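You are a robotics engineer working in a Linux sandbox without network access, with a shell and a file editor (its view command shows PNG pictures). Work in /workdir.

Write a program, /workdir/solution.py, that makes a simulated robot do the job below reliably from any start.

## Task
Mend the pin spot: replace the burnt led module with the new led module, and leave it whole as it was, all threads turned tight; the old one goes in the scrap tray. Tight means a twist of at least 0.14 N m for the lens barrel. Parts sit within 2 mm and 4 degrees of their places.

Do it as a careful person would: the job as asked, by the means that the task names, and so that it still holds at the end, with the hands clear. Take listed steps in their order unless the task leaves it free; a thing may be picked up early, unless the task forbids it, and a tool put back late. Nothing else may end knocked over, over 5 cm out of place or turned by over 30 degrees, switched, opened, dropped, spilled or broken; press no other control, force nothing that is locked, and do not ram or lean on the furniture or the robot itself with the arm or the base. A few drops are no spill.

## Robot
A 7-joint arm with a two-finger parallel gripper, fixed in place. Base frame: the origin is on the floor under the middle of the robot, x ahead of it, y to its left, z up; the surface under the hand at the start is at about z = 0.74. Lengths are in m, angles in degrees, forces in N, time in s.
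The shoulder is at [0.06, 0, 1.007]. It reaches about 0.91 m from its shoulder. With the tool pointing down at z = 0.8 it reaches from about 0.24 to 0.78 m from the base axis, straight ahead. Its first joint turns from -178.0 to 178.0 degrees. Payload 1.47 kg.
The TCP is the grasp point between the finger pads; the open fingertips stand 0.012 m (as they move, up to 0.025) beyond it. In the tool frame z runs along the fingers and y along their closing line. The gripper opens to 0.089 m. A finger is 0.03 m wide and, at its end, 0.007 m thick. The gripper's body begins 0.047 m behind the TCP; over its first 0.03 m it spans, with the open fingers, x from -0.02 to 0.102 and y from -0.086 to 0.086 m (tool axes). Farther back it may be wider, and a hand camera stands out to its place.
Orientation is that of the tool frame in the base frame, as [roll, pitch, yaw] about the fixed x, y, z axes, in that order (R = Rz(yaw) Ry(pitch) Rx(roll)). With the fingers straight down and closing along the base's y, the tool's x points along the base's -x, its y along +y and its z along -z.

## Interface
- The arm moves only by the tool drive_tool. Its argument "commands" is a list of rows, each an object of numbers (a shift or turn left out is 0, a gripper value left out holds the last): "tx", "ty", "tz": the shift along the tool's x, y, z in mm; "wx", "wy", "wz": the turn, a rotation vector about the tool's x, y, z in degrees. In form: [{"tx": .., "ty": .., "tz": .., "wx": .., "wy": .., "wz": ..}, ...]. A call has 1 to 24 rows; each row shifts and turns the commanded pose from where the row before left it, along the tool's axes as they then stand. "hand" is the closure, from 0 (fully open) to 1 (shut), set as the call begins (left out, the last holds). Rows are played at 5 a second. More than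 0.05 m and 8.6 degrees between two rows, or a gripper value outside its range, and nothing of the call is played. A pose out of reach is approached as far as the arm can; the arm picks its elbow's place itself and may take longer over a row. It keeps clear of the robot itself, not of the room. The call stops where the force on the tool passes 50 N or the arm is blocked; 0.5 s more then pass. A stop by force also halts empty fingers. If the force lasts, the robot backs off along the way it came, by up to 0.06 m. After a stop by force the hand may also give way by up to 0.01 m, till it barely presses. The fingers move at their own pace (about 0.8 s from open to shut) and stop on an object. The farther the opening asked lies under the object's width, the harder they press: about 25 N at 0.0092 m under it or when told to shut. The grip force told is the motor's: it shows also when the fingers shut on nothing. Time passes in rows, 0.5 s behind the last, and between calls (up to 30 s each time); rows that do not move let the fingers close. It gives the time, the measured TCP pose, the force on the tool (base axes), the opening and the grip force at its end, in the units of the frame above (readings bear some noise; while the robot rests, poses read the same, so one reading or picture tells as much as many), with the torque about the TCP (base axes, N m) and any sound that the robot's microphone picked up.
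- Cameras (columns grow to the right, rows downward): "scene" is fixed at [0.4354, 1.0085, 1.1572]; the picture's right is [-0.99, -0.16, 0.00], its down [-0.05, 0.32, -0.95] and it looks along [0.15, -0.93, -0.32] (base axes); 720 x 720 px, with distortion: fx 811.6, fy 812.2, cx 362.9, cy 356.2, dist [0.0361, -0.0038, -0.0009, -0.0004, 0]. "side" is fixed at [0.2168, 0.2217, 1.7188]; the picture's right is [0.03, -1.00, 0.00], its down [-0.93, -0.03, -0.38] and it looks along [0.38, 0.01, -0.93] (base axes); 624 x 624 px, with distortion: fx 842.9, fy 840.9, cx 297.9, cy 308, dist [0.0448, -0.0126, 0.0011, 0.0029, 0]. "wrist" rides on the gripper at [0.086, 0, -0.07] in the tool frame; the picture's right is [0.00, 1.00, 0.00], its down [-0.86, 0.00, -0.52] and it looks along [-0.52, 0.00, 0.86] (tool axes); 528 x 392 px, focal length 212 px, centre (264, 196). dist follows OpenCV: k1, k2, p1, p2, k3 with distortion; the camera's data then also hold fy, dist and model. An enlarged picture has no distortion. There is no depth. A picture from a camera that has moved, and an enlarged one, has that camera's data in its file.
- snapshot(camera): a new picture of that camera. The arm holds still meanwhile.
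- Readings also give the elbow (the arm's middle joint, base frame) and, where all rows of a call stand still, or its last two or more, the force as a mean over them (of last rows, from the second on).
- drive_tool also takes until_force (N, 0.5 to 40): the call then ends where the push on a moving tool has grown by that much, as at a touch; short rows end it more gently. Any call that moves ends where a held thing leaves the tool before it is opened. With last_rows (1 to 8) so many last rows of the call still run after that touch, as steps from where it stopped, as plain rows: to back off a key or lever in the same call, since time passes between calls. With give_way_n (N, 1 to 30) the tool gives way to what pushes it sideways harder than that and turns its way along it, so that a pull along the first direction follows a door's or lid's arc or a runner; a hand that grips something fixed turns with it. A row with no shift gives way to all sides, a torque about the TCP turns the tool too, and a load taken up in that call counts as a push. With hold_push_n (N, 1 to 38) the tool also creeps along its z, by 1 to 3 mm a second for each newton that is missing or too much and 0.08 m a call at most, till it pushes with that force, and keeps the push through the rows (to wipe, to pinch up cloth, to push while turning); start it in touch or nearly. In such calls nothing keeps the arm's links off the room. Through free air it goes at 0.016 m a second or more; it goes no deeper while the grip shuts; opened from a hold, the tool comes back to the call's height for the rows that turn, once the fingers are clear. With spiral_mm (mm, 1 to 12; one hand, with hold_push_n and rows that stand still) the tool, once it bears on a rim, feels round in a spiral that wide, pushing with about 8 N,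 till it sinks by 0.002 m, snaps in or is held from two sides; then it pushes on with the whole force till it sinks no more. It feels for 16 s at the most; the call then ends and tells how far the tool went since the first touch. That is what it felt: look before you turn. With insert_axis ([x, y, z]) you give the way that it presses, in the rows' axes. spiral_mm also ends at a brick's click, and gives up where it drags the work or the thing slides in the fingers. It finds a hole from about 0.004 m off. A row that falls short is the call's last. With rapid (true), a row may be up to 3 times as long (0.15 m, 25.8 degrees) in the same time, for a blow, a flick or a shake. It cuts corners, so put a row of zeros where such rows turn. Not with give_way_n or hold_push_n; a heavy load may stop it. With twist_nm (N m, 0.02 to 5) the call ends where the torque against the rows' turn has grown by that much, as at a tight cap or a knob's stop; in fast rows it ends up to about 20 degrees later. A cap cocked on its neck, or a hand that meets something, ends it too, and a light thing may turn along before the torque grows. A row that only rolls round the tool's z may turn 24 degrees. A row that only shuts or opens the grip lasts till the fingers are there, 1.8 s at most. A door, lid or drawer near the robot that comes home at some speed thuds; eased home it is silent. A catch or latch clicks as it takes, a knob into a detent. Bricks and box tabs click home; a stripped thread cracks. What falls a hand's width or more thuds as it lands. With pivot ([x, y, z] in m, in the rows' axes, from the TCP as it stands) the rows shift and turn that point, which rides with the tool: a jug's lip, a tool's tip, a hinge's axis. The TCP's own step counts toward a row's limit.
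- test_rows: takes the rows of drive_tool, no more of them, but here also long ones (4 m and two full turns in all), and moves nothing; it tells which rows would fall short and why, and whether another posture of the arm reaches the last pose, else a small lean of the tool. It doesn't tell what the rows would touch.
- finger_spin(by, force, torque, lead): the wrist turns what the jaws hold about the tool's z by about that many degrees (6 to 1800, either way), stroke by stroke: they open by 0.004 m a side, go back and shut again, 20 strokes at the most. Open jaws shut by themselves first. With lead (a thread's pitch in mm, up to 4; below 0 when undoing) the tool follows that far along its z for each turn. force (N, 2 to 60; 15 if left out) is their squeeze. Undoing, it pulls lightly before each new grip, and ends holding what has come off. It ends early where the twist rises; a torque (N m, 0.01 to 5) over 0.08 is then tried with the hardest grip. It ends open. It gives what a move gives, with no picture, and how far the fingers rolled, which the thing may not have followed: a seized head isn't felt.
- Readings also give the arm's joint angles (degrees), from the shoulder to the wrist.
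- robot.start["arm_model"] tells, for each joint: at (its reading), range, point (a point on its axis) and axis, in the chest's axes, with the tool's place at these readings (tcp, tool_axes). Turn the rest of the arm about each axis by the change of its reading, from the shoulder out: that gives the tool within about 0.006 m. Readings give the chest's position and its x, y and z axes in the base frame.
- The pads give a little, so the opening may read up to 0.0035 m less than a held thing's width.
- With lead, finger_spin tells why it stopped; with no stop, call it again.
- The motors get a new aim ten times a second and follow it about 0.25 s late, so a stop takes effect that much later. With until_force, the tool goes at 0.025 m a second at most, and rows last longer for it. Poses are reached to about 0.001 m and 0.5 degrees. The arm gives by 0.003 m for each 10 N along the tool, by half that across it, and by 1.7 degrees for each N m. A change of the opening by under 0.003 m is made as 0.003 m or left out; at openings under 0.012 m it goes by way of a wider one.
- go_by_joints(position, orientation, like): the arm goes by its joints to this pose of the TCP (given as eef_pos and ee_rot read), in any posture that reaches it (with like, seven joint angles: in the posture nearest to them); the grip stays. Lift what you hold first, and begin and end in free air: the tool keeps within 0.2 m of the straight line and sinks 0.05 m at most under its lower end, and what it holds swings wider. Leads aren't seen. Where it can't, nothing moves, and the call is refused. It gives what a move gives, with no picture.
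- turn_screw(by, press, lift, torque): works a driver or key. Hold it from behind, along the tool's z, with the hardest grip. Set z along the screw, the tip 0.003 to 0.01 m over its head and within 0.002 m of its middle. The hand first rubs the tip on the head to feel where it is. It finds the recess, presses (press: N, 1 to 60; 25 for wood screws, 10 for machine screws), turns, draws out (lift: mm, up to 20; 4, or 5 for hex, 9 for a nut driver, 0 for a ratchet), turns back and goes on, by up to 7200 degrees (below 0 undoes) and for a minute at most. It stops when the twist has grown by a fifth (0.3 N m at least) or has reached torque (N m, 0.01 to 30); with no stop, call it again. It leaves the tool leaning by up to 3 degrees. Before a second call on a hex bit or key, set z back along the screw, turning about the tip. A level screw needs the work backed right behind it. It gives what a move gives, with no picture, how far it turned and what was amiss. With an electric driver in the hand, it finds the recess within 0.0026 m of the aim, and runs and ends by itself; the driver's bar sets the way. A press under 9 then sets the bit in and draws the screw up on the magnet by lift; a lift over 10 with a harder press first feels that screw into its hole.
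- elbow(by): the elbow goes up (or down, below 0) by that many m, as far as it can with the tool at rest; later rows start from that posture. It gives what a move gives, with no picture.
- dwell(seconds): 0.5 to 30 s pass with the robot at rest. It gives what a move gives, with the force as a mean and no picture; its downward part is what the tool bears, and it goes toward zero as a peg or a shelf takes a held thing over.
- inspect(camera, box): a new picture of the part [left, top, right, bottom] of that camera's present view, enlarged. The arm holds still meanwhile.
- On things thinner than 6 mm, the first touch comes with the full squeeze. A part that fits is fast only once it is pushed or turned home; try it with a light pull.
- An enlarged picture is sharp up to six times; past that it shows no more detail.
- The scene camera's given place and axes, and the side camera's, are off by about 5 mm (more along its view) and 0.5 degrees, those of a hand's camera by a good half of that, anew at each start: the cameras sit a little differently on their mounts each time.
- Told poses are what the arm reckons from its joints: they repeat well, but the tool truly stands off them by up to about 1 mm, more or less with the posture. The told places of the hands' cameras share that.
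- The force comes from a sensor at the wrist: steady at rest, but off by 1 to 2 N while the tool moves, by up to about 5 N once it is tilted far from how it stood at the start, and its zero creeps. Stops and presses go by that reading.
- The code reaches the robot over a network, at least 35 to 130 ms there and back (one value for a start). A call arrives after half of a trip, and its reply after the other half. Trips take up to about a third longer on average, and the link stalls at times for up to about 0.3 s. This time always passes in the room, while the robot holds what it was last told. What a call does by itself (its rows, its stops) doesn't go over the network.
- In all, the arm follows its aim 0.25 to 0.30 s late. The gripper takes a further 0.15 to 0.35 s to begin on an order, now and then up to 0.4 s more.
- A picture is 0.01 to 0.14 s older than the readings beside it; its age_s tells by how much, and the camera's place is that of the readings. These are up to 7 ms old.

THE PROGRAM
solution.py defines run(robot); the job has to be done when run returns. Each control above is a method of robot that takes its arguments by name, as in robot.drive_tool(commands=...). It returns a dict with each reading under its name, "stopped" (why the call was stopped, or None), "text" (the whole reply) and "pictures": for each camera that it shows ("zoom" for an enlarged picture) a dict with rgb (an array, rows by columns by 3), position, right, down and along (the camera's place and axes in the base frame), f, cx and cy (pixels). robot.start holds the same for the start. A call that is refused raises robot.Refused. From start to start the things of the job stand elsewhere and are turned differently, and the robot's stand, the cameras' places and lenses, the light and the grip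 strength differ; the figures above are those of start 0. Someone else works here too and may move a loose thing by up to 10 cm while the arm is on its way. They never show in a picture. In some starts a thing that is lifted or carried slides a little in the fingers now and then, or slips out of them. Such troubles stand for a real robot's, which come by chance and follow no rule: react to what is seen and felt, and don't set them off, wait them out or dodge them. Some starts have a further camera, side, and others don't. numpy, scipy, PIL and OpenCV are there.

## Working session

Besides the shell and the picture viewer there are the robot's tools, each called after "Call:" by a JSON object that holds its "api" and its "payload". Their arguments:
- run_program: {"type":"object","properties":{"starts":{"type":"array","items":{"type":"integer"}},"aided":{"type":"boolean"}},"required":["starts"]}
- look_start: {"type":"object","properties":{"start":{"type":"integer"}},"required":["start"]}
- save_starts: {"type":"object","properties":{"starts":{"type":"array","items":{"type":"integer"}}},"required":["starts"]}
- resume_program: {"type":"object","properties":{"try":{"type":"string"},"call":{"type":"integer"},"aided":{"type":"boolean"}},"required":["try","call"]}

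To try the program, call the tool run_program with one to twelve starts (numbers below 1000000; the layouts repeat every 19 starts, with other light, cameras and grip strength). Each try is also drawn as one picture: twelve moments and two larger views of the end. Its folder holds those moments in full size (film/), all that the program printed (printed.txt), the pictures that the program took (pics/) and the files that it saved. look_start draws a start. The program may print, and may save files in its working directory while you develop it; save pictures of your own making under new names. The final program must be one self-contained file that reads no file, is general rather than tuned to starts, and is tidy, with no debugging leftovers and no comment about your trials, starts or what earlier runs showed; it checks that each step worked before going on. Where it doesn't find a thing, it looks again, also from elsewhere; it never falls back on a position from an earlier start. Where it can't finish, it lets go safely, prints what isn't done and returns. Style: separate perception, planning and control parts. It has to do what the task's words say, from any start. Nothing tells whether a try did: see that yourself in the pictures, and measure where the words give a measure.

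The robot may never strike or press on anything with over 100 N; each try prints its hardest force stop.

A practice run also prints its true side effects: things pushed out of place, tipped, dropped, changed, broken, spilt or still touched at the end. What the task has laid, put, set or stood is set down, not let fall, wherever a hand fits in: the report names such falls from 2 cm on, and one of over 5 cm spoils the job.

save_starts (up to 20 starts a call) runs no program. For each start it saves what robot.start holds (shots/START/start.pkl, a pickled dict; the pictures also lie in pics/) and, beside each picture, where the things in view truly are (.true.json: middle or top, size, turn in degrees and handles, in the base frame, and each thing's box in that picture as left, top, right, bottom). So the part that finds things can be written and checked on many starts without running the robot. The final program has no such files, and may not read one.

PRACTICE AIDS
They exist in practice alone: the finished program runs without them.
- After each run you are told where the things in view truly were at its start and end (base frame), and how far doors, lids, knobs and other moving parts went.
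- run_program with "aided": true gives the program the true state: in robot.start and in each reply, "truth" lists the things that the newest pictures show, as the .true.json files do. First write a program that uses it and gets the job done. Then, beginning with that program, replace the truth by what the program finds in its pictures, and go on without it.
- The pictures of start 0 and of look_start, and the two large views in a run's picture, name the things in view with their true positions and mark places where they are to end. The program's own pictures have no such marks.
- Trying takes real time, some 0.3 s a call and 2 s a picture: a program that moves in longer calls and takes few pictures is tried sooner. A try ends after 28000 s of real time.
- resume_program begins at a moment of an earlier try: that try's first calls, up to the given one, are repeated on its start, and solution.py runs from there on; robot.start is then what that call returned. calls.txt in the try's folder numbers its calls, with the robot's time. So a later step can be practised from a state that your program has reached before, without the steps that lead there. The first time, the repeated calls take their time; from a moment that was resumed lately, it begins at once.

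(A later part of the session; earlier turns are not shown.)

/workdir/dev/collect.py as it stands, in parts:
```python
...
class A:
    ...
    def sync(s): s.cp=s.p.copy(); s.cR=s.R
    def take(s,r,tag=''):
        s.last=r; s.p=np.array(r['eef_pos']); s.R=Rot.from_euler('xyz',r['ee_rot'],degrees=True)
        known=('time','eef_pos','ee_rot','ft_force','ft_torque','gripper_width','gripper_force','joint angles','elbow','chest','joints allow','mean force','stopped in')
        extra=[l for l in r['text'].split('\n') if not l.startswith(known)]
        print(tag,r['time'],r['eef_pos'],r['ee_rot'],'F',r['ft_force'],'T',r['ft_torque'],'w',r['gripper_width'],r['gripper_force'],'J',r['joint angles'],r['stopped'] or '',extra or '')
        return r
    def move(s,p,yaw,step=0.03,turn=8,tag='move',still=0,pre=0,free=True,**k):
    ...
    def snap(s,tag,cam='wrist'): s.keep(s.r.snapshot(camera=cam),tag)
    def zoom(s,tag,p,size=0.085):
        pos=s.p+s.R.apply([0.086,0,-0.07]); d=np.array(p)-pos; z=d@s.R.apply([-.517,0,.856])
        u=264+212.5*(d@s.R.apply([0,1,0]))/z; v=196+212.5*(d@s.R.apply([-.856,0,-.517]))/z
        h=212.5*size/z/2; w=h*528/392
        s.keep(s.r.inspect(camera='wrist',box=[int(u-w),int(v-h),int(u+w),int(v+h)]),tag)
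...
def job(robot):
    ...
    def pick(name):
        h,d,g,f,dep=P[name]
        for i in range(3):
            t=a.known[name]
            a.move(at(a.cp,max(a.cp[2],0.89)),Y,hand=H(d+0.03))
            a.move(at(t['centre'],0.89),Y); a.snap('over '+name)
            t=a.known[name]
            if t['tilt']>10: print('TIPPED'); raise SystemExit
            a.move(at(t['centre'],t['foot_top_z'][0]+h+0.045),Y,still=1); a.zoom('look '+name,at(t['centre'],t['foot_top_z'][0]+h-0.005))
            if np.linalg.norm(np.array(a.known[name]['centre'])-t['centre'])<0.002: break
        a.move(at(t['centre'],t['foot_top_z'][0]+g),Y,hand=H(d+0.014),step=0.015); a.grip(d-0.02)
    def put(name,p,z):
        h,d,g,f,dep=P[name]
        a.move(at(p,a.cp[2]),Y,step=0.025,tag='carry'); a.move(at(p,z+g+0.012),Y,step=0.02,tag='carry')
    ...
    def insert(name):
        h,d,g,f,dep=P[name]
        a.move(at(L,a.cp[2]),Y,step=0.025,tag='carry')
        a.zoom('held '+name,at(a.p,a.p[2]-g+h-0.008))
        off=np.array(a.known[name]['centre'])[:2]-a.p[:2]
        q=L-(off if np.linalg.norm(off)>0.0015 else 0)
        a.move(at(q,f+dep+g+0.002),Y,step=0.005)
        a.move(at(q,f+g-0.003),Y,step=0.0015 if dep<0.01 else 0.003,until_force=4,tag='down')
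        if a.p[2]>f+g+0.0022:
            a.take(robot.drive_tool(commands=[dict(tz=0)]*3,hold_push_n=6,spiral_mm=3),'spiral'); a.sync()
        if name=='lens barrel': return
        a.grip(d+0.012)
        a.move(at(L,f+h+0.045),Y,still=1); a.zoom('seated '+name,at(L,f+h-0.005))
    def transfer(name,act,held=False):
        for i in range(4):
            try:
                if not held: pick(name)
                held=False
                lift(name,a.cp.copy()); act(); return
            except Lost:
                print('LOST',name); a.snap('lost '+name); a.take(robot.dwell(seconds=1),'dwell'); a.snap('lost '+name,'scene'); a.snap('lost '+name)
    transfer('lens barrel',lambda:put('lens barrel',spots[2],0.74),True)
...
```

```bash
cd /workdir; ls runs; ls runs/009*
```

```text
002_start0
003_start0
004_start0
005_start0
006_start0
007_start0
008_start0
009_start1
009_start12
009_start6
009_start9
runs/009_start1:
calls.txt
film
film.png
log.pkl
pics
printed.txt
solution.py

runs/009_start12:
calls.txt
film
film.png
log.pkl
pics
printed.txt
solution.py

runs/009_start6:
calls.txt
film
film.png
log.pkl
pics
printed.txt
solution.py

runs/009_start9:
calls.txt
film
film.png
log.pkl
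pics
printed.txt
solution.py
```

```bash
cd /workdir; for s in 1 6 9; do echo == $s; grep -E "TRUE (held|put|seated|look|over|tray)|^(spiral|LOST|touch|down|pull)" runs/009_start$s/printed.txt | sed -E 's/ T \[[^]]*\]//; s/ J \[[^]]*\]//; s/stopped in row/STOP/; s/the force on the tool changed.*//; s/TRUE ([a-z]+) (lens barrel|mounted lens|reflector cup|burnt led module|new led module) /\1 /' | cut -c1-170 | awk '!/^   (held|put|seated|look|over)/ || /held/ || /put/ || /seated/'; done | head -120
```

```text
== 1
touch 20.7 [0.64, 0.2901, 0.765] [-180.0, 0.0, 129.7] F [-0.3, -0.4, 1.0] w 0.0196 0.3 STOP 12: 
pull 84.5 [0.6402, 0.1496, 0.8396] [-179.9, -0.1, 174.8] F [0.3, -0.1, -0.4] w 0.0528 28.0  
   held reflector cup [0.64, 0.151, 0.817] -90.0 tilt 0 rel [-0.5  1.5 73.9]
   held mounted lens [0.64, 0.151, 0.834] -90.0 tilt 0 rel [-0.5  1.4 56.9]
   held lens barrel [0.64, 0.15, 0.879] -84.0 tilt 0 rel [-0.5  0.4 11.9]
   held burnt led module [0.64, 0.151, 0.801] -90.0 tilt 0 rel [-0.5  1.5 89.9]
   held lens barrel [0.54, 0.289, 0.779] -129.0 tilt 0 rel [-0.3 -0.4 12.5]
down 93.3 [0.5403, 0.2896, 0.7802] [-179.9, 0.1, 129.4] F [-0.4, -0.5, 0.6] w 0.0528 27.5 STOP 7: 
   put lens barrel [0.541, 0.289, 0.768] -129.0 tilt 0 rel [-1.4  1.1 73.6]
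   held mounted lens [0.64, 0.151, 0.852] -90.0 tilt 0 rel [ 0.6  0.3 20.4]
   held mounted lens [0.5, 0.15, 0.762] -90.0 tilt 0 rel [ 0.4 -0.1 20.4]
down 111.2 [0.5002, 0.1497, 0.7702] [180.0, 0.0, 129.5] F [0.0, -0.2, 0.6] w 0.0435 28.0 STOP 8: 
   put mounted lens [0.5, 0.15, 0.75] -90.0 tilt 0 rel [-0.5  0.1 51. ]
   held reflector cup [0.64, 0.151, 0.833] -92.0 tilt 1 rel [-0.1 -0.  16.4]
   held reflector cup [0.64, 0.29, 0.765] -92.0 tilt 0 rel [ 0.3  0.1 16.6]
down 128.5 [0.6398, 0.2898, 0.7693] [179.8, 0.0, 129.5] F [0.2, -0.2, 0.8] w 0.0428 28.3 STOP 8: 
   put reflector cup [0.64, 0.29, 0.753] -93.0 tilt 0 rel [ 0.2 -0.6 57.7]
   held burnt led module [0.64, 0.152, 0.817] -89.0 tilt 0 rel [ 0.1  0.5 22.8]
   held burnt led module [0.709, -0.034, 0.763] -89.0 tilt 0 rel [ 0.4  0.9 22.9]
down 153.0 [0.7088, -0.0345, 0.7741] [180.0, 0.0, 129.6] F [0.3, 0.1, 1.0] w 0.0356 27.7 STOP 8: 
   put burnt led module [0.709, -0.034, 0.751] -89.0 tilt 0 rel [ 1.5  0.5 52.1]
   held new led module [0.583, -0.032, 0.817] 160.0 tilt 0 rel [ 0.1  0.2 23.3]
   held new led module [0.64, 0.15, 0.817] 160.0 tilt 0 rel [ 0.7  0.1 23. ]
down 171.2 [0.64, 0.15, 0.8267] [-180.0, 0.0, 129.3] F [-0.5, -0.4, 0.0] w 0.0356 28.0 STOP 5: 
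spiral 188.6 [0.6393, 0.1498, 0.8239] [-180.0, 0.1, 130.5] F [-6.9, -4.4, 7.9] w 0.0356 28.2  ['the tool went since the first touch: [-0.0011, -0.0002, 0.0]']
   seated new led module [0.639, 0.15, 0.801] 161.0 tilt 0 rel [-0.2 -3.4 48.2]
   seated pin spot body [0.639, 0.15, 0.769] -90.0 tilt 0 rel [-0.4 -3.6 80.2]
   held reflector cup [0.641, 0.29, 0.834] -93.0 tilt 1 rel [-0.6  0.3 15.4]
   held reflector cup [0.64, 0.15, 0.833] -93.0 tilt 1 rel [-0.2  0.  15.9]
down 206.4 [0.64, 0.1503, 0.8361] [-179.8, -0.2, 129.6] F [-0.2, 0.3, 0.5] w 0.0428 27.3 STOP 5: 
spiral 213.9 [0.6367, 0.1492, 0.8325] [179.1, 0.1, 130.2] F [1.1, 0.8, 1.5] w 0.0428 27.9 STOP 3: it sank and bears again, or is held from two sides; the commanded pose i
   seated new led module [0.639, 0.149, 0.801] 162.0 tilt 0 rel [-0.  -1.2 74.3]
   seated reflector cup [0.638, 0.149, 0.817] -93.0 tilt 0 rel [ 0.7 -1.9 58.3]
   held mounted lens [0.501, 0.15, 0.852] -90.0 tilt 0 rel [ 0.1  0.4 21.3]
   held mounted lens [0.64, 0.15, 0.851] -90.0 tilt 0 rel [ 0.3  0.2 21.5]
down 232.4 [0.6405, 0.1501, 0.8611] [-180.0, 0.0, 129.4] F [0.2, 0.2, 0.5] w 0.0435 27.8 STOP 5: 
spiral 236.9 [0.6392, 0.1495, 0.8545] [180.0, 0.0, 129.5] F [0.1, -0.1, 0.6] w 0.0435 27.9 STOP 3: it sank and bears again, or is held from two sides; the commanded pose 
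   seated reflector cup [0.639, 0.149, 0.817] -93.0 tilt 0 rel [-0.5 -1.9 68.3]
   seated mounted lens [0.639, 0.15, 0.834] -90.0 tilt 0 rel [ 0.3 -1.3 51.3]
   held lens barrel [0.541, 0.289, 0.879] -129.0 tilt 0 rel [ 1.1  0.  12. ]
   held lens barrel [0.639, 0.152, 0.879] -126.0 tilt 0 rel [ 0.4  0.2 12.2]
down 260.3 [0.6394, 0.1498, 0.8379] [180.0, -0.1, 129.5] F [-0.1, -0.3, 0.7] w 0.0519 27.9 STOP 18: 
== 6
touch 22.2 [0.5005, 0.2499, 0.7653] [180.0, -0.2, 138.5] F [0.0, -0.1, 0.2] w 0.02 0.1 STOP 9: 
pull 86.5 [0.6402, 0.2496, 0.8411] [179.9, 0.3, -176.6] F [0.1, -0.2, -1.0] w 0.054 27.9  
   held lens barrel [0.639, 0.25, 0.878] -87.0 tilt 1 rel [ 0.4  0.3 12.6]
   held lens barrel [0.539, 0.391, 0.78] -132.0 tilt 2 rel [ 0.9 -0.3 12.4]
down 96.3 [0.5394, 0.3902, 0.7807] [179.8, -0.1, 138.5] F [0.0, -0.4, 0.4] w 0.054 28.4 STOP 8: 
   put lens barrel [0.539, 0.391, 0.768] -132.0 tilt 0 rel [ 1.8 -0.4 73.1]
   held mounted lens [0.64, 0.251, 0.852] -90.0 tilt 0 rel [ 0.7  0.5 20.9]
   held mounted lens [0.64, 0.391, 0.762] -90.0 tilt 0 rel [ 0.6 -0.1 22. ]
down 115.1 [0.64, 0.3902, 0.7706] [179.9, -0.1, 138.4] F [0.0, -0.4, 0.8] w 0.044 27.9 STOP 10: 
   put mounted lens [0.639, 0.391, 0.75] -90.0 tilt 0 rel [ 1.   0.3 51. ]
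   held reflector cup [0.64, 0.25, 0.833] -90.0 tilt 0 rel [-0.5  0.6 16. ]
   held reflector cup [0.5, 0.25, 0.764] -90.0 tilt 0 rel [-0.1 -0.1 16.5]
down 132.6 [0.5003, 0.2508, 0.7692] [-179.8, 0.0, 138.3] F [0.0, -0.4, 0.8] w 0.0428 28.2 STOP 8: 
   put reflector cup [0.5, 0.251, 0.753] -90.0 tilt 0 rel [ 0.6  1.6 58. ]
   held burnt led module [0.64, 0.25, 0.817] -90.0 tilt 0 rel [ 0.7  0.3 23.4]
   held burnt led module [0.631, -0.018, 0.762] -90.0 tilt 0 rel [ 0.2  0.  24. ]
down 158.1 [0.6322, -0.0179, 0.7748] [179.9, 0.0, 138.3] F [0.3, -0.6, 0.7] w 0.036 28.2 STOP 9: 
   put burnt led module [0.632, -0.018, 0.751] -90.0 tilt 0 rel [-0.1  0.2 52.2]
   held new led module [0.533, 0.091, 0.816] -78.0 tilt 0 rel [ 0.3  0.4 23.5]
   held new led module [0.639, 0.25, 0.816] -78.0 tilt 1 rel [ 0.2  0.3 23.6]
down 176.2 [0.6402, 0.25, 0.8247] [-179.8, 0.0, 138.3] F [-0.1, -0.4, 0.5] w 0.0356 27.8 STOP 6: 
   seated new led module [0.64, 0.25, 0.801] -78.0 tilt 0 rel [-0.4  0.5 52.1]
   held reflector cup [0.5, 0.251, 0.834] -90.0 tilt 0 rel [-0.5  0.3 15.4]
   held reflector cup [0.641, 0.249, 0.833] -90.0 tilt 0 rel [-0.9 -0.1 16. ]
down 193.8 [0.6405, 0.25, 0.8323] [180.0, 0.0, 138.4] F [0.1, -0.5, 0.5] w 0.0428 27.5 STOP 6: 
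   seated reflector cup [0.641, 0.25, 0.817] -90.0 tilt 0 rel [-0.9  1.  58.4]
   held mounted lens [0.639, 0.391, 0.851] -90.0 tilt 1 rel [-1.3  0.6 20.8]
   held mounted lens [0.641, 0.249, 0.852] -90.0 tilt 0 rel [-1.8 -0.5 20.4]
down 211.9 [0.6388, 0.2524, 0.8608] [179.9, 0.1, 138.4] F [0.1, -0.5, 1.0] w 0.044 27.6 STOP 5: 
spiral 214.4 [0.6397, 0.2521, 0.8546] [179.7, 0.2, 138.4] F [0.1, -0.8, 0.5] w 0.044 28.2 STOP 3: it sank and bears again, or is held from two sides; the commanded pose i
   seated reflector cup [0.641, 0.251, 0.817] -90.0 tilt 0 rel [ 0.3  0.7 67.9]
   seated mounted lens [0.641, 0.251, 0.834] -90.0 tilt 0 rel [ 0.2  0.7 50.9]
   held lens barrel [0.539, 0.391, 0.879] -132.0 tilt 0 rel [-0.   0.3 12. ]
   held lens barrel [0.641, 0.249, 0.878] -132.0 tilt 1 rel [-0.9 -0.4 12.9]
down 236.4 [0.6394, 0.2502, 0.8368] [-179.8, -0.2, 138.3] F [0.2, -0.4, 0.3] w 0.054 27.7 STOP 18: 
== 9
touch 22.9 [0.4506, 0.2498, 0.7655] [-180.0, 0.0, 140.3] F [0.1, 0.6, 0.2] w 0.0196 0.1 STOP 9: 
pull 85.9 [0.5894, 0.25, 0.8399] [-180.0, 0.1, -174.6] F [0.2, 0.1, -1.2] w 0.0536 27.4  
   held lens barrel [0.589, 0.25, 0.879] -89.0 tilt 0 rel [ 0.5 -0.4 11.9]
   held lens barrel [0.49, 0.39, 0.779] -134.0 tilt 0 rel [-0.3  0.1 13.2]
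down 95.4 [0.4902, 0.39, 0.7799] [-180.0, 0.1, 140.5] F [-0.2, 0.2, -0.2] w 0.0536 27.8 STOP 9: 
   put lens barrel [0.49, 0.39, 0.768] -134.0 tilt 0 rel [ 0.   0.3 73.4]
   held mounted lens [0.59, 0.25, 0.852] -90.0 tilt 0 rel [ 0.5  0.5 20.7]
   held mounted lens [0.59, 0.39, 0.762] -90.0 tilt 0 rel [ 0.2 -0.7 21.3]
down 115.4 [0.5902, 0.3901, 0.7712] [179.8, -0.1, 140.2] F [-0.4, 0.2, 0.4] w 0.0436 28.0 STOP 9: 
   put mounted lens [0.59, 0.39, 0.75] -91.0 tilt 0 rel [ 0.1 -0.1 50.7]
   held reflector cup [0.59, 0.25, 0.833] -89.0 tilt 0 rel [ 0.1 -0.4 16. ]
   held reflector cup [0.449, 0.25, 0.764] -89.0 tilt 1 rel [ 0.6 -0.8 16.6]
down 135.0 [0.4501, 0.2504, 0.7692] [179.9, 0.0, 140.3] F [0.1, 0.3, 0.0] w 0.0432 28.0 STOP 8: 
   put reflector cup [0.45, 0.251, 0.753] -89.0 tilt 0 rel [ 0.6  0.7 58.1]
   held burnt led module [0.59, 0.25, 0.817] -90.0 tilt 0 rel [ 0.3  0.3 22.6]
   held burnt led module [0.611, -0.014, 0.763] -90.0 tilt 0 rel [ 0.7 -0.2 23.1]
down 159.2 [0.6119, -0.0145, 0.7737] [180.0, 0.0, 140.2] F [0.0, 0.5, 0.6] w 0.0356 28.4 STOP 9: 
   put burnt led module [0.611, -0.014, 0.751] -90.0 tilt 0 rel [ 0.6 -0.6 52.2]
   held new led module [0.434, 0.062, 0.817] -34.0 tilt 0 rel [-0.3 -0.2 22.8]
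   held new led module [0.59, 0.25, 0.817] -34.0 tilt 1 rel [ 0.1  0.4 22.8]
down 179.7 [0.5902, 0.25, 0.8246] [179.9, 0.1, 140.2] F [-0.3, 0.5, 0.4] w 0.0356 28.0 STOP 6: 
   seated new led module [0.59, 0.25, 0.801] -33.0 tilt 0 rel [-0.2  0.1 52.2]
   held reflector cup [0.449, 0.252, 0.833] -89.0 tilt 0 rel [ 0.9  0.5 16.3]
   held reflector cup [0.59, 0.251, 0.833] -89.0 tilt 0 rel [ 0.6  0.  15.9]
down 198.4 [0.5903, 0.2503, 0.8333] [-179.9, 0.0, 140.2] F [0.1, 0.0, 0.8] w 0.0432 28.0 STOP 6: 
   seated new led module [0.589, 0.25, 0.801] -33.0 tilt 0 rel [ 0.9  0.  74.3]
   seated reflector cup [0.589, 0.25, 0.817] -89.0 tilt 0 rel [ 0.9 -0.  58.3]
   held mounted lens [0.589, 0.39, 0.852] -91.0 tilt 0 rel [ 0.2 -0.5 20.7]
   held mounted lens [0.59, 0.249, 0.851] -90.0 tilt 0 rel [-1.  -0.1 21.3]
down 218.2 [0.59, 0.2494, 0.8553] [180.0, -0.1, 140.2] F [0.1, -0.3, 1.0] w 0.0436 28.3 STOP 7: 
   seated reflector cup [0.59, 0.25, 0.817] -89.0 tilt 0 rel [ 0.7 -0.8 68.4]
   seated mounted lens [0.59, 0.249, 0.834] -91.0 tilt 0 rel [-0.  -1.5 51.4]
   held lens barrel [0.49, 0.39, 0.879] -134.0 tilt 0 rel [-0.5  0.1 12.1]
   held lens barrel [0.591, 0.25, 0.879] -134.0 tilt 0 rel [-1.7 -0.5 12. ]
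down 237.9 [0.59, 0.2517, 0.8785] [179.8, 0.1, 140.2] F [0.2, 0.2, 0.3] w 0.0536 27.7 STOP 5: 
spiral 244.0 [0.5902, 0.2544, 0.8697] [-179.4, -0.5, 140.2] F [0.2, 0.4, -0.1] w 0.0536 28.0 STOP 3: it sank and bears again, or is held from two sides; the commanded pos
```

```bash
cd /workdir; cat > dev/logs.py <<'EOF'
import pickle,cv2,numpy as np
def load(run):
    L=pickle.load(open(f'/workdir/runs/{run}/log.pkl','rb'))
    for e in L: e['pic']['rgb']=cv2.imdecode(e['pic']['rgb'],1)
    return L
def mont(ims,out,cols,cell,labels=None):
    o=[]
    for i,im in enumerate(ims):
        s=cell/im.shape[1]; im=cv2.resize(np.ascontiguousarray(im[:,:,::-1]),None,fx=s,fy=s,interpolation=cv2.INTER_AREA)
        if labels: cv2.putText(im,str(labels[i]),(3,12),0,0.42,(0,255,255),1)
        o.append(im)
    H=max(i.shape[0] for i in o); o=[cv2.copyMakeBorder(i,0,H-i.shape[0],0,cell-i.shape[1],0) for i in o]
    while len(o)%cols: o.append(o[0]*0)
    cv2.imwrite(out,np.vstack([np.hstack(o[i:i+cols]) for i in range(0,len(o),cols)]))
EOF
cd dev; python3 -c "
from logs import *
ims=[];lab=[]
for r in ('009_start1','009_start9'):
    L=load(r);seen=set()
    for e in L:
        if e['tag'] not in seen and e['tag'].startswith(('survey','cal','look','seated','held','put lens','put mou','put ref')) and not e['tag'].startswith(('held burnt','seated mou','seated ref')):
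            seen.add(e['tag']); ims.append(e['pic']['rgb']); lab.append(e['tag'])
mont(ims,'../v/a.png',6,330,lab)"
```

```text
(no output)
```

View /workdir/v/a.png

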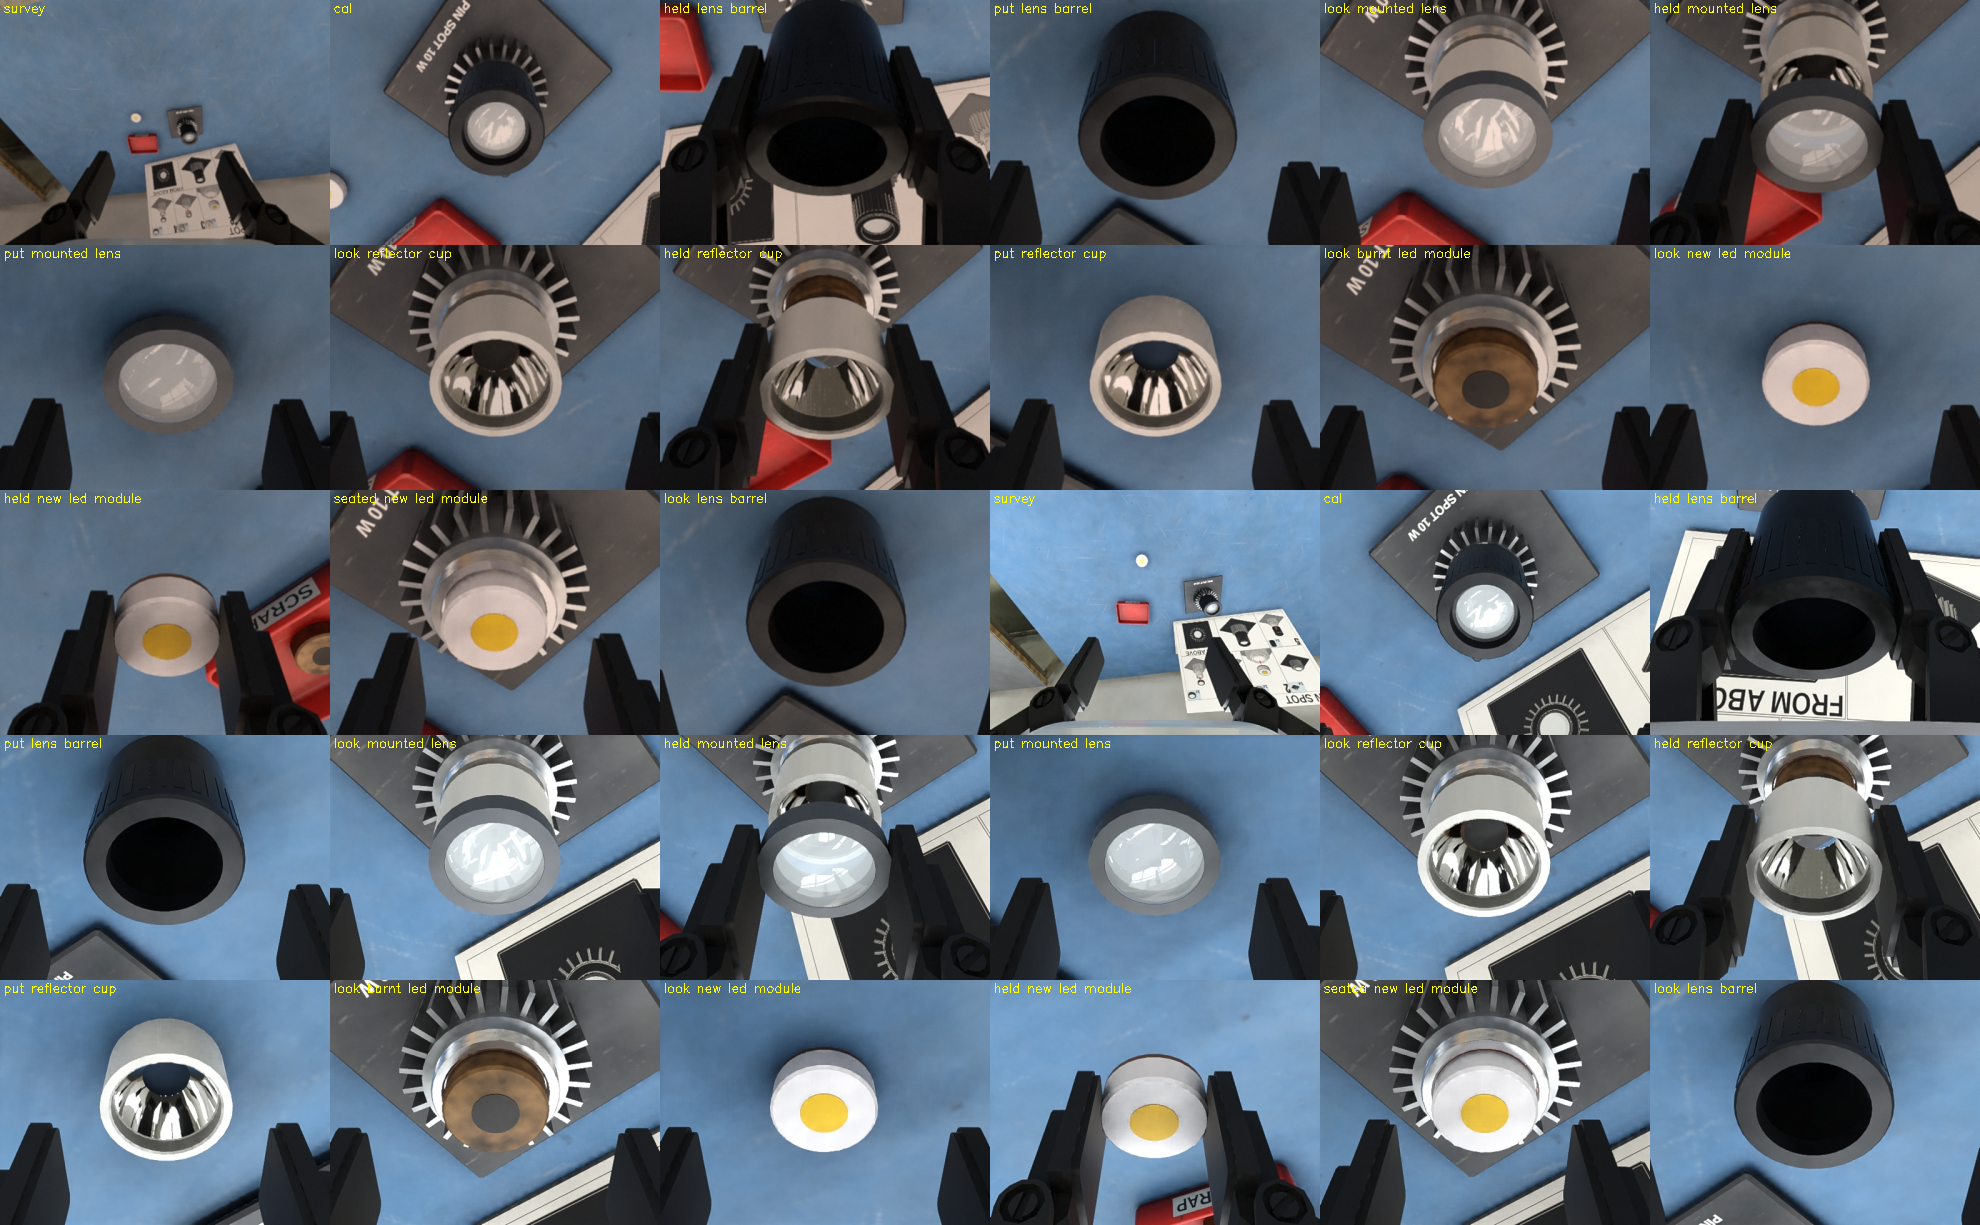

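```bash
cd /workdir; python3 - <<'EOF'
s=open('dev/collect.py').read()
s=s.replace("LOG=[]\n","LOG=[]\nimport builtins\nOUT=open('trace.txt','w',buffering=1)\ndef print(*a): builtins.print(*a,file=OUT)\n")
s=s.replace("if t['tilt']>10: print('TIPPED'); raise SystemExit","""if t['tilt']>10:
                builtins.print('TIPPED',t)
                a.move([0.5,0.15,1.08],170); a.snap('survey lost')
                for y in (Y,az+160,az+60):
                    a.move(at(t['centre'],0.93),y,still=1); a.zoom('tipped '+name,t['centre'],0.13)
                raise SystemExit""")
s=s.replace("q=L-(off if np.linalg.norm(off)>0.0015 else 0)","q=L-(off if np.linalg.norm(off)>0.0025 else 0)")
s=s.replace("""        if a.p[2]>f+g+0.0022:
""","""        if a.p[2]>f+g+0.0015:
            a.take(robot.drive_tool(commands=[dict(tz=0)]*6,hold_push_n=5,give_way_n=1),'yield'); a.sync()
        if a.p[2]>f+g+0.0025:
""")
s=s.replace("print('LOST',name);","builtins.print('LOST',name);print('LOST',name);")
open('dev/collect.py','w').write(s)
EOF
cp dev/collect.py solution.py
```

```text
(no output)
```

Call:
{"api": "run_program", "payload": {"starts": [2,3,4,7,13,16,18,24], "aided": true}}

```text
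start 2: the program ran to its end; ended at 296 s after 207 calls; force stops 0; side effects: none; picture: runs/010_start2/film.png
truly, at the start (base frame, m): new led module middle [0.508, -0.077, 0.747], turned 150.0 degrees; reflector cup middle [0.64, 0.15, 0.817], turned -90.0 degrees; mounted lens middle [0.64, 0.15, 0.834], turned -90.0 degrees; lens barrel middle [0.64, 0.15, 0.819], turned -90.0 degrees; burnt led module middle [0.64, 0.15, 0.801], turned -90.0 degrees; scrap top [0.639, -0.045, 0.744], turned -93.0 degrees; pin spot body middle [0.64, 0.15, 0.769], turned -90.0 degrees; scrap tray middle [0.639, -0.045, 0.752], turned -93.0 degrees; pin spot leaflet middle [0.858, 0.253, 0.873], turned -80.0 degrees
truly, at the end (base frame, m): new led module middle [0.64, 0.15, 0.801], turned 149.0 degrees; reflector cup middle [0.641, 0.15, 0.817], turned -92.0 degrees; mounted lens middle [0.641, 0.15, 0.834], turned -91.0 degrees; lens barrel middle [0.64, 0.15, 0.819], turned -128.0 degrees; burnt led module middle [0.638, -0.045, 0.751], turned -90.0 degrees; scrap top [0.639, -0.045, 0.744], turned -93.0 degrees; pin spot body middle [0.64, 0.15, 0.769], turned -91.0 degrees; pin spot leaflet middle [0.858, 0.253, 0.873], turned -80.0 degrees; scrap tray middle [0.639, -0.045, 0.752], turned -93.0 degrees

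start 3: the program ran to its end; ended at 303 s after 206 calls; force stops 0; side effects: none; picture: runs/010_start3/film.png
truly, at the start (base frame, m): new led module middle [0.459, 0.063, 0.747], turned 155.0 degrees; reflector cup middle [0.64, 0.2, 0.817], turned -90.0 degrees; mounted lens middle [0.64, 0.2, 0.834], turned -90.0 degrees; lens barrel middle [0.64, 0.2, 0.819], turned -90.0 degrees; burnt led module middle [0.64, 0.2, 0.801], turned -90.0 degrees; scrap top [0.632, -0.043, 0.744], turned -171.0 degrees; scrap tray middle [0.632, -0.043, 0.752], turned -171.0 degrees
truly, at the end (base frame, m): new led module middle [0.64, 0.2, 0.801], turned 155.0 degrees; reflector cup middle [0.64, 0.2, 0.817], turned -90.0 degrees; mounted lens middle [0.64, 0.2, 0.834], turned -90.0 degrees; lens barrel middle [0.64, 0.2, 0.819], turned -120.0 degrees; burnt led module middle [0.632, -0.043, 0.751], turned -90.0 degrees; scrap top [0.632, -0.043, 0.744], turned -171.0 degrees; pin spot body middle [0.64, 0.2, 0.769], turned -90.0 degrees; pin spot leaflet middle [0.905, 0.107, 0.873], turned -100.0 degrees; scrap tray middle [0.632, -0.043, 0.752], turned -171.0 degrees

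start 4: the program crashed; ended at 132 s after 87 calls; force stops 1, the hardest at 65 N; side effects: ps body was pushed out of place; ps body is still touched; picture: runs/010_start4/film.png
truly, at the start (base frame, m): new led module middle [0.653, -0.012, 0.747], turned -17.0 degrees; reflector cup middle [0.69, 0.25, 0.817], turned -90.0 degrees; mounted lens middle [0.69, 0.25, 0.834], turned -90.0 degrees; lens barrel middle [0.69, 0.25, 0.819], turned -90.0 degrees; burnt led module middle [0.69, 0.25, 0.801], turned -90.0 degrees; scrap top [0.729, 0.094, 0.744], turned 25.0 degrees
truly, at the end (base frame, m): new led module middle [0.653, -0.012, 0.747], turned -17.0 degrees; reflector cup middle [0.547, 0.251, 0.817], turned -24.0 degrees; mounted lens middle [0.688, 0.363, 0.75], turned -90.0 degrees; lens barrel middle [0.59, 0.391, 0.768], turned -134.0 degrees; burnt led module middle [0.547, 0.251, 0.801], turned -85.0 degrees; scrap top [0.729, 0.094, 0.744], turned 25.0 degrees; pin spot body middle [0.546, 0.251, 0.769], turned -90.0 degrees; scrap tray middle [0.729, 0.094, 0.752], turned 25.0 degrees; pin spot leaflet middle [0.966, 0.134, 0.873], turned -90.0 degrees
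Traceback (most recent call last):
  File "solution.py", line 57, in run
    try: job(robot)
         ~~~^^^^^^^
  File "solution.py", line 142, in job
    transfer('reflector cup',lambda:put('reflector cup',spots[0],0.74))
    ~~~~~~~~^^^^^^^^^^^^^^^^^^^^^^^^^^^^^^^^^^^^^^^^^^^^^^^^^^^^^^^^^^^
  File "solution.py", line 137, in transfer
    lift(name,a.cp.copy()); act(); return
                            ~~~^^
  File "solution.py", line 142, in <lambda>
    transfer('reflector cup',lambda:put('reflector cup',spots[0],0.74))
                                    ~~~^^^^^^^^^^^^^^^^^^^^^^^^^^^^^^^
  File "solution.py", line 115, in put
    a.move(at(p,z+g-0.006),Y,step=0.002,until_force=3,tag='down'); a.grip(d+0.012)
    ~~~~~~^^^^^^^^^^^^^^^^^^^^^^^^^^^^^^^^^^^^^^^^^^^^^^^^^^^^^^^
  File "solution.py", line 29, in move
    r=s.take(s.r.drive_tool(commands=rows,**k),tag)
             ~~~~~~~~~~~~~~^^^^^^^^^^^^^^^^^^^
Refused: the rows must be a list of 1 to 24 entries

start 7: the program ran to its end; ended at 314 s after 213 calls; force stops 0; side effects: none; picture: runs/010_start7/film.png
truly, at the start (base frame, m): new led module middle [0.603, 0.174, 0.747], turned 126.0 degrees; reflector cup middle [0.59, 0.3, 0.817], turned -90.0 degrees; mounted lens middle [0.59, 0.3, 0.834], turned -90.0 degrees; lens barrel middle [0.59, 0.3, 0.819], turned -90.0 degrees; burnt led module middle [0.59, 0.3, 0.801], turned -90.0 degrees; scrap top [0.496, 0.003, 0.744], turned -178.0 degrees; scrap tray middle [0.496, 0.003, 0.752], turned -178.0 degrees; pin spot body middle [0.59, 0.3, 0.769], turned -90.0 degrees
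truly, at the end (base frame, m): new led module middle [0.59, 0.3, 0.801], turned 125.0 degrees; reflector cup middle [0.59, 0.3, 0.817], turned -90.0 degrees; mounted lens middle [0.591, 0.3, 0.834], turned -92.0 degrees; lens barrel middle [0.59, 0.3, 0.819], turned -15.0 degrees; burnt led module middle [0.495, 0.003, 0.751], turned -90.0 degrees; scrap top [0.496, 0.003, 0.744], turned -178.0 degrees; pin spot body middle [0.59, 0.3, 0.769], turned -90.0 degrees; pin spot leaflet middle [0.809, 0.422, 0.873], turned -85.0 degrees; scrap tray middle [0.496, 0.003, 0.752], turned -178.0 degrees

start 13: the program ran to its end; ended at 302 s after 206 calls; force stops 0; side effects: none; picture: runs/010_start13/film.png
truly, at the start (base frame, m): new led module middle [0.704, -0.023, 0.747], turned -83.0 degrees; reflector cup middle [0.64, 0.1, 0.817], turned -90.0 degrees; mounted lens middle [0.64, 0.1, 0.834], turned -90.0 degrees; lens barrel middle [0.64, 0.1, 0.819], turned -90.0 degrees; burnt led module middle [0.64, 0.1, 0.801], turned -90.0 degrees; scrap top [0.542, -0.097, 0.744], turned 90.0 degrees; pin spot body middle [0.64, 0.1, 0.769], turned -90.0 degrees; scrap tray middle [0.542, -0.097, 0.752], turned 90.0 degrees
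truly, at the end (base frame, m): new led module middle [0.64, 0.1, 0.801], turned -83.0 degrees; reflector cup middle [0.641, 0.1, 0.817], turned -91.0 degrees; mounted lens middle [0.641, 0.1, 0.834], turned -89.0 degrees; lens barrel middle [0.64, 0.1, 0.819], turned -118.0 degrees; burnt led module middle [0.542, -0.098, 0.751], turned -90.0 degrees; scrap top [0.542, -0.097, 0.744], turned 90.0 degrees; pin spot body middle [0.64, 0.1, 0.769], turned -90.0 degrees; pin spot leaflet middle [0.87, 0.053, 0.873], turned -83.0 degrees; scrap tray middle [0.542, -0.097, 0.752], turned 90.0 degrees

start 16: the program ran to its end; ended at 287 s after 211 calls; force stops 0; side effects: none; picture: runs/010_start16/film.png
truly, at the start (base frame, m): new led module middle [0.669, 0.111, 0.747], turned -100.0 degrees; reflector cup middle [0.59, 0.25, 0.817], turned -90.0 degrees; mounted lens middle [0.59, 0.25, 0.834], turned -90.0 degrees; lens barrel middle [0.59, 0.25, 0.819], turned -90.0 degrees; burnt led module middle [0.59, 0.25, 0.801], turned -90.0 degrees; scrap top [0.528, 0.117, 0.744], turned 1.0 degrees; pin spot body middle [0.59, 0.25, 0.769], turned -90.0 degrees; scrap tray middle [0.528, 0.117, 0.752], turned 1.0 degrees
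truly, at the end (base frame, m): new led module middle [0.59, 0.25, 0.801], turned -100.0 degrees; reflector cup middle [0.591, 0.25, 0.817], turned -93.0 degrees; mounted lens middle [0.591, 0.25, 0.834], turned -90.0 degrees; lens barrel middle [0.59, 0.25, 0.819], turned -131.0 degrees; burnt led module middle [0.527, 0.118, 0.751], turned -90.0 degrees; scrap top [0.528, 0.117, 0.744], turned 1.0 degrees; pin spot body middle [0.59, 0.25, 0.769], turned -90.0 degrees; scrap tray middle [0.528, 0.117, 0.752], turned 1.0 degrees; pin spot leaflet middle [0.877, 0.172, 0.873], turned -87.0 degrees

start 18: the program crashed; ended at 166 s after 112 calls; force stops 1, the hardest at 62 N; side effects: ps body was pushed out of place; ps body is still touched; picture: runs/010_start18/film.png
truly, at the start (base frame, m): new led module middle [0.695, 0.184, 0.747], turned -40.0 degrees; reflector cup middle [0.64, 0.3, 0.817], turned -90.0 degrees; mounted lens middle [0.64, 0.3, 0.834], turned -90.0 degrees; lens barrel middle [0.64, 0.3, 0.819], turned -90.0 degrees; burnt led module middle [0.64, 0.3, 0.801], turned -90.0 degrees; scrap top [0.686, 0.032, 0.744], turned -108.0 degrees
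truly, at the end (base frame, m): new led module middle [0.695, 0.184, 0.747], turned -40.0 degrees; reflector cup middle [0.64, 0.433, 0.753], turned -51.0 degrees; mounted lens middle [0.5, 0.301, 0.75], turned -50.0 degrees; lens barrel middle [0.543, 0.438, 0.768], turned -83.0 degrees; burnt led module middle [0.694, 0.033, 0.821], turned -51.0 degrees; scrap top [0.739, -0.041, 0.744], turned -102.0 degrees; pin spot body middle [0.694, 0.032, 0.789], turned -53.0 degrees; scrap tray middle [0.739, -0.041, 0.752], turned -102.0 degrees; pin spot leaflet middle [0.883, 0.299, 0.873], turned -86.0 degrees
Traceback (most recent call last):
  File "solution.py", line 57, in run
    try: job(robot)
         ~~~^^^^^^^
  File "solution.py", line 144, in job
    transfer('burnt led module',lambda:put('burnt led module',a.known['scrap tray']['centre'],0.744))
    ~~~~~~~~^^^^^^^^^^^^^^^^^^^^^^^^^^^^^^^^^^^^^^^^^^^^^^^^^^^^^^^^^^^^^^^^^^^^^^^^^^^^^^^^^^^^^^^^^
  File "solution.py", line 137, in transfer
    lift(name,a.cp.copy()); act(); return
                            ~~~^^
  File "solution.py", line 144, in <lambda>
    transfer('burnt led module',lambda:put('burnt led module',a.known['scrap tray']['centre'],0.744))
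                                       ~~~^^^^^^^^^^^^^^^^^^^^^^^^^^^^^^^^^^^^^^^^^^^^^^^^^^^^^^^^^^
  File "solution.py", line 115, in put
    a.move(at(p,z+g-0.006),Y,step=0.002,until_force=3,tag='down'); a.grip(d+0.012)
    ~~~~~~^^^^^^^^^^^^^^^^^^^^^^^^^^^^^^^^^^^^^^^^^^^^^^^^^^^^^^^
  File "solution.py", line 29, in move
    r=s.take(s.r.drive_tool(commands=rows,**k),tag)
             ~~~~~~~~~~~~~~^^^^^^^^^^^^^^^^^^^
Refused: the rows must be a list of 1 to 24 entries

start 24: the program ran to its end; ended at 144 s after 104 calls; force stops 0; side effects: none; picture: runs/010_start24/film.png
truly, at the start (base frame, m): new led module middle [0.574, 0.074, 0.747], turned -130.0 degrees; reflector cup middle [0.69, 0.25, 0.817], turned -90.0 degrees; mounted lens middle [0.69, 0.25, 0.834], turned -90.0 degrees; lens barrel middle [0.69, 0.25, 0.819], turned -90.0 degrees; burnt led module middle [0.69, 0.25, 0.801], turned -90.0 degrees; scrap top [0.701, 0.091, 0.744], turned -73.0 degrees
truly, at the end (base frame, m): new led module middle [0.574, 0.074, 0.747], turned -130.0 degrees; reflector cup middle [0.547, 0.249, 0.753], turned -28.0 degrees; mounted lens middle [0.687, 0.361, 0.75], turned -90.0 degrees; lens barrel middle [0.59, 0.39, 0.768], turned -134.0 degrees; burnt led module middle [0.36, 0.334, 0.758], turned -23.0 degrees; scrap top [0.701, 0.091, 0.744], turned -73.0 degrees; pin spot body middle [0.69, 0.25, 0.769], turned -90.0 degrees
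TIPPED {'name': 'burnt led module', 'centre': [0.36, 0.334, 0.758], 'size': [0.036, 0.036, 0.014], 'yaw': -23.0, 'tilt': 90, 'foot_top_z': [0.734, 0.782]}
```

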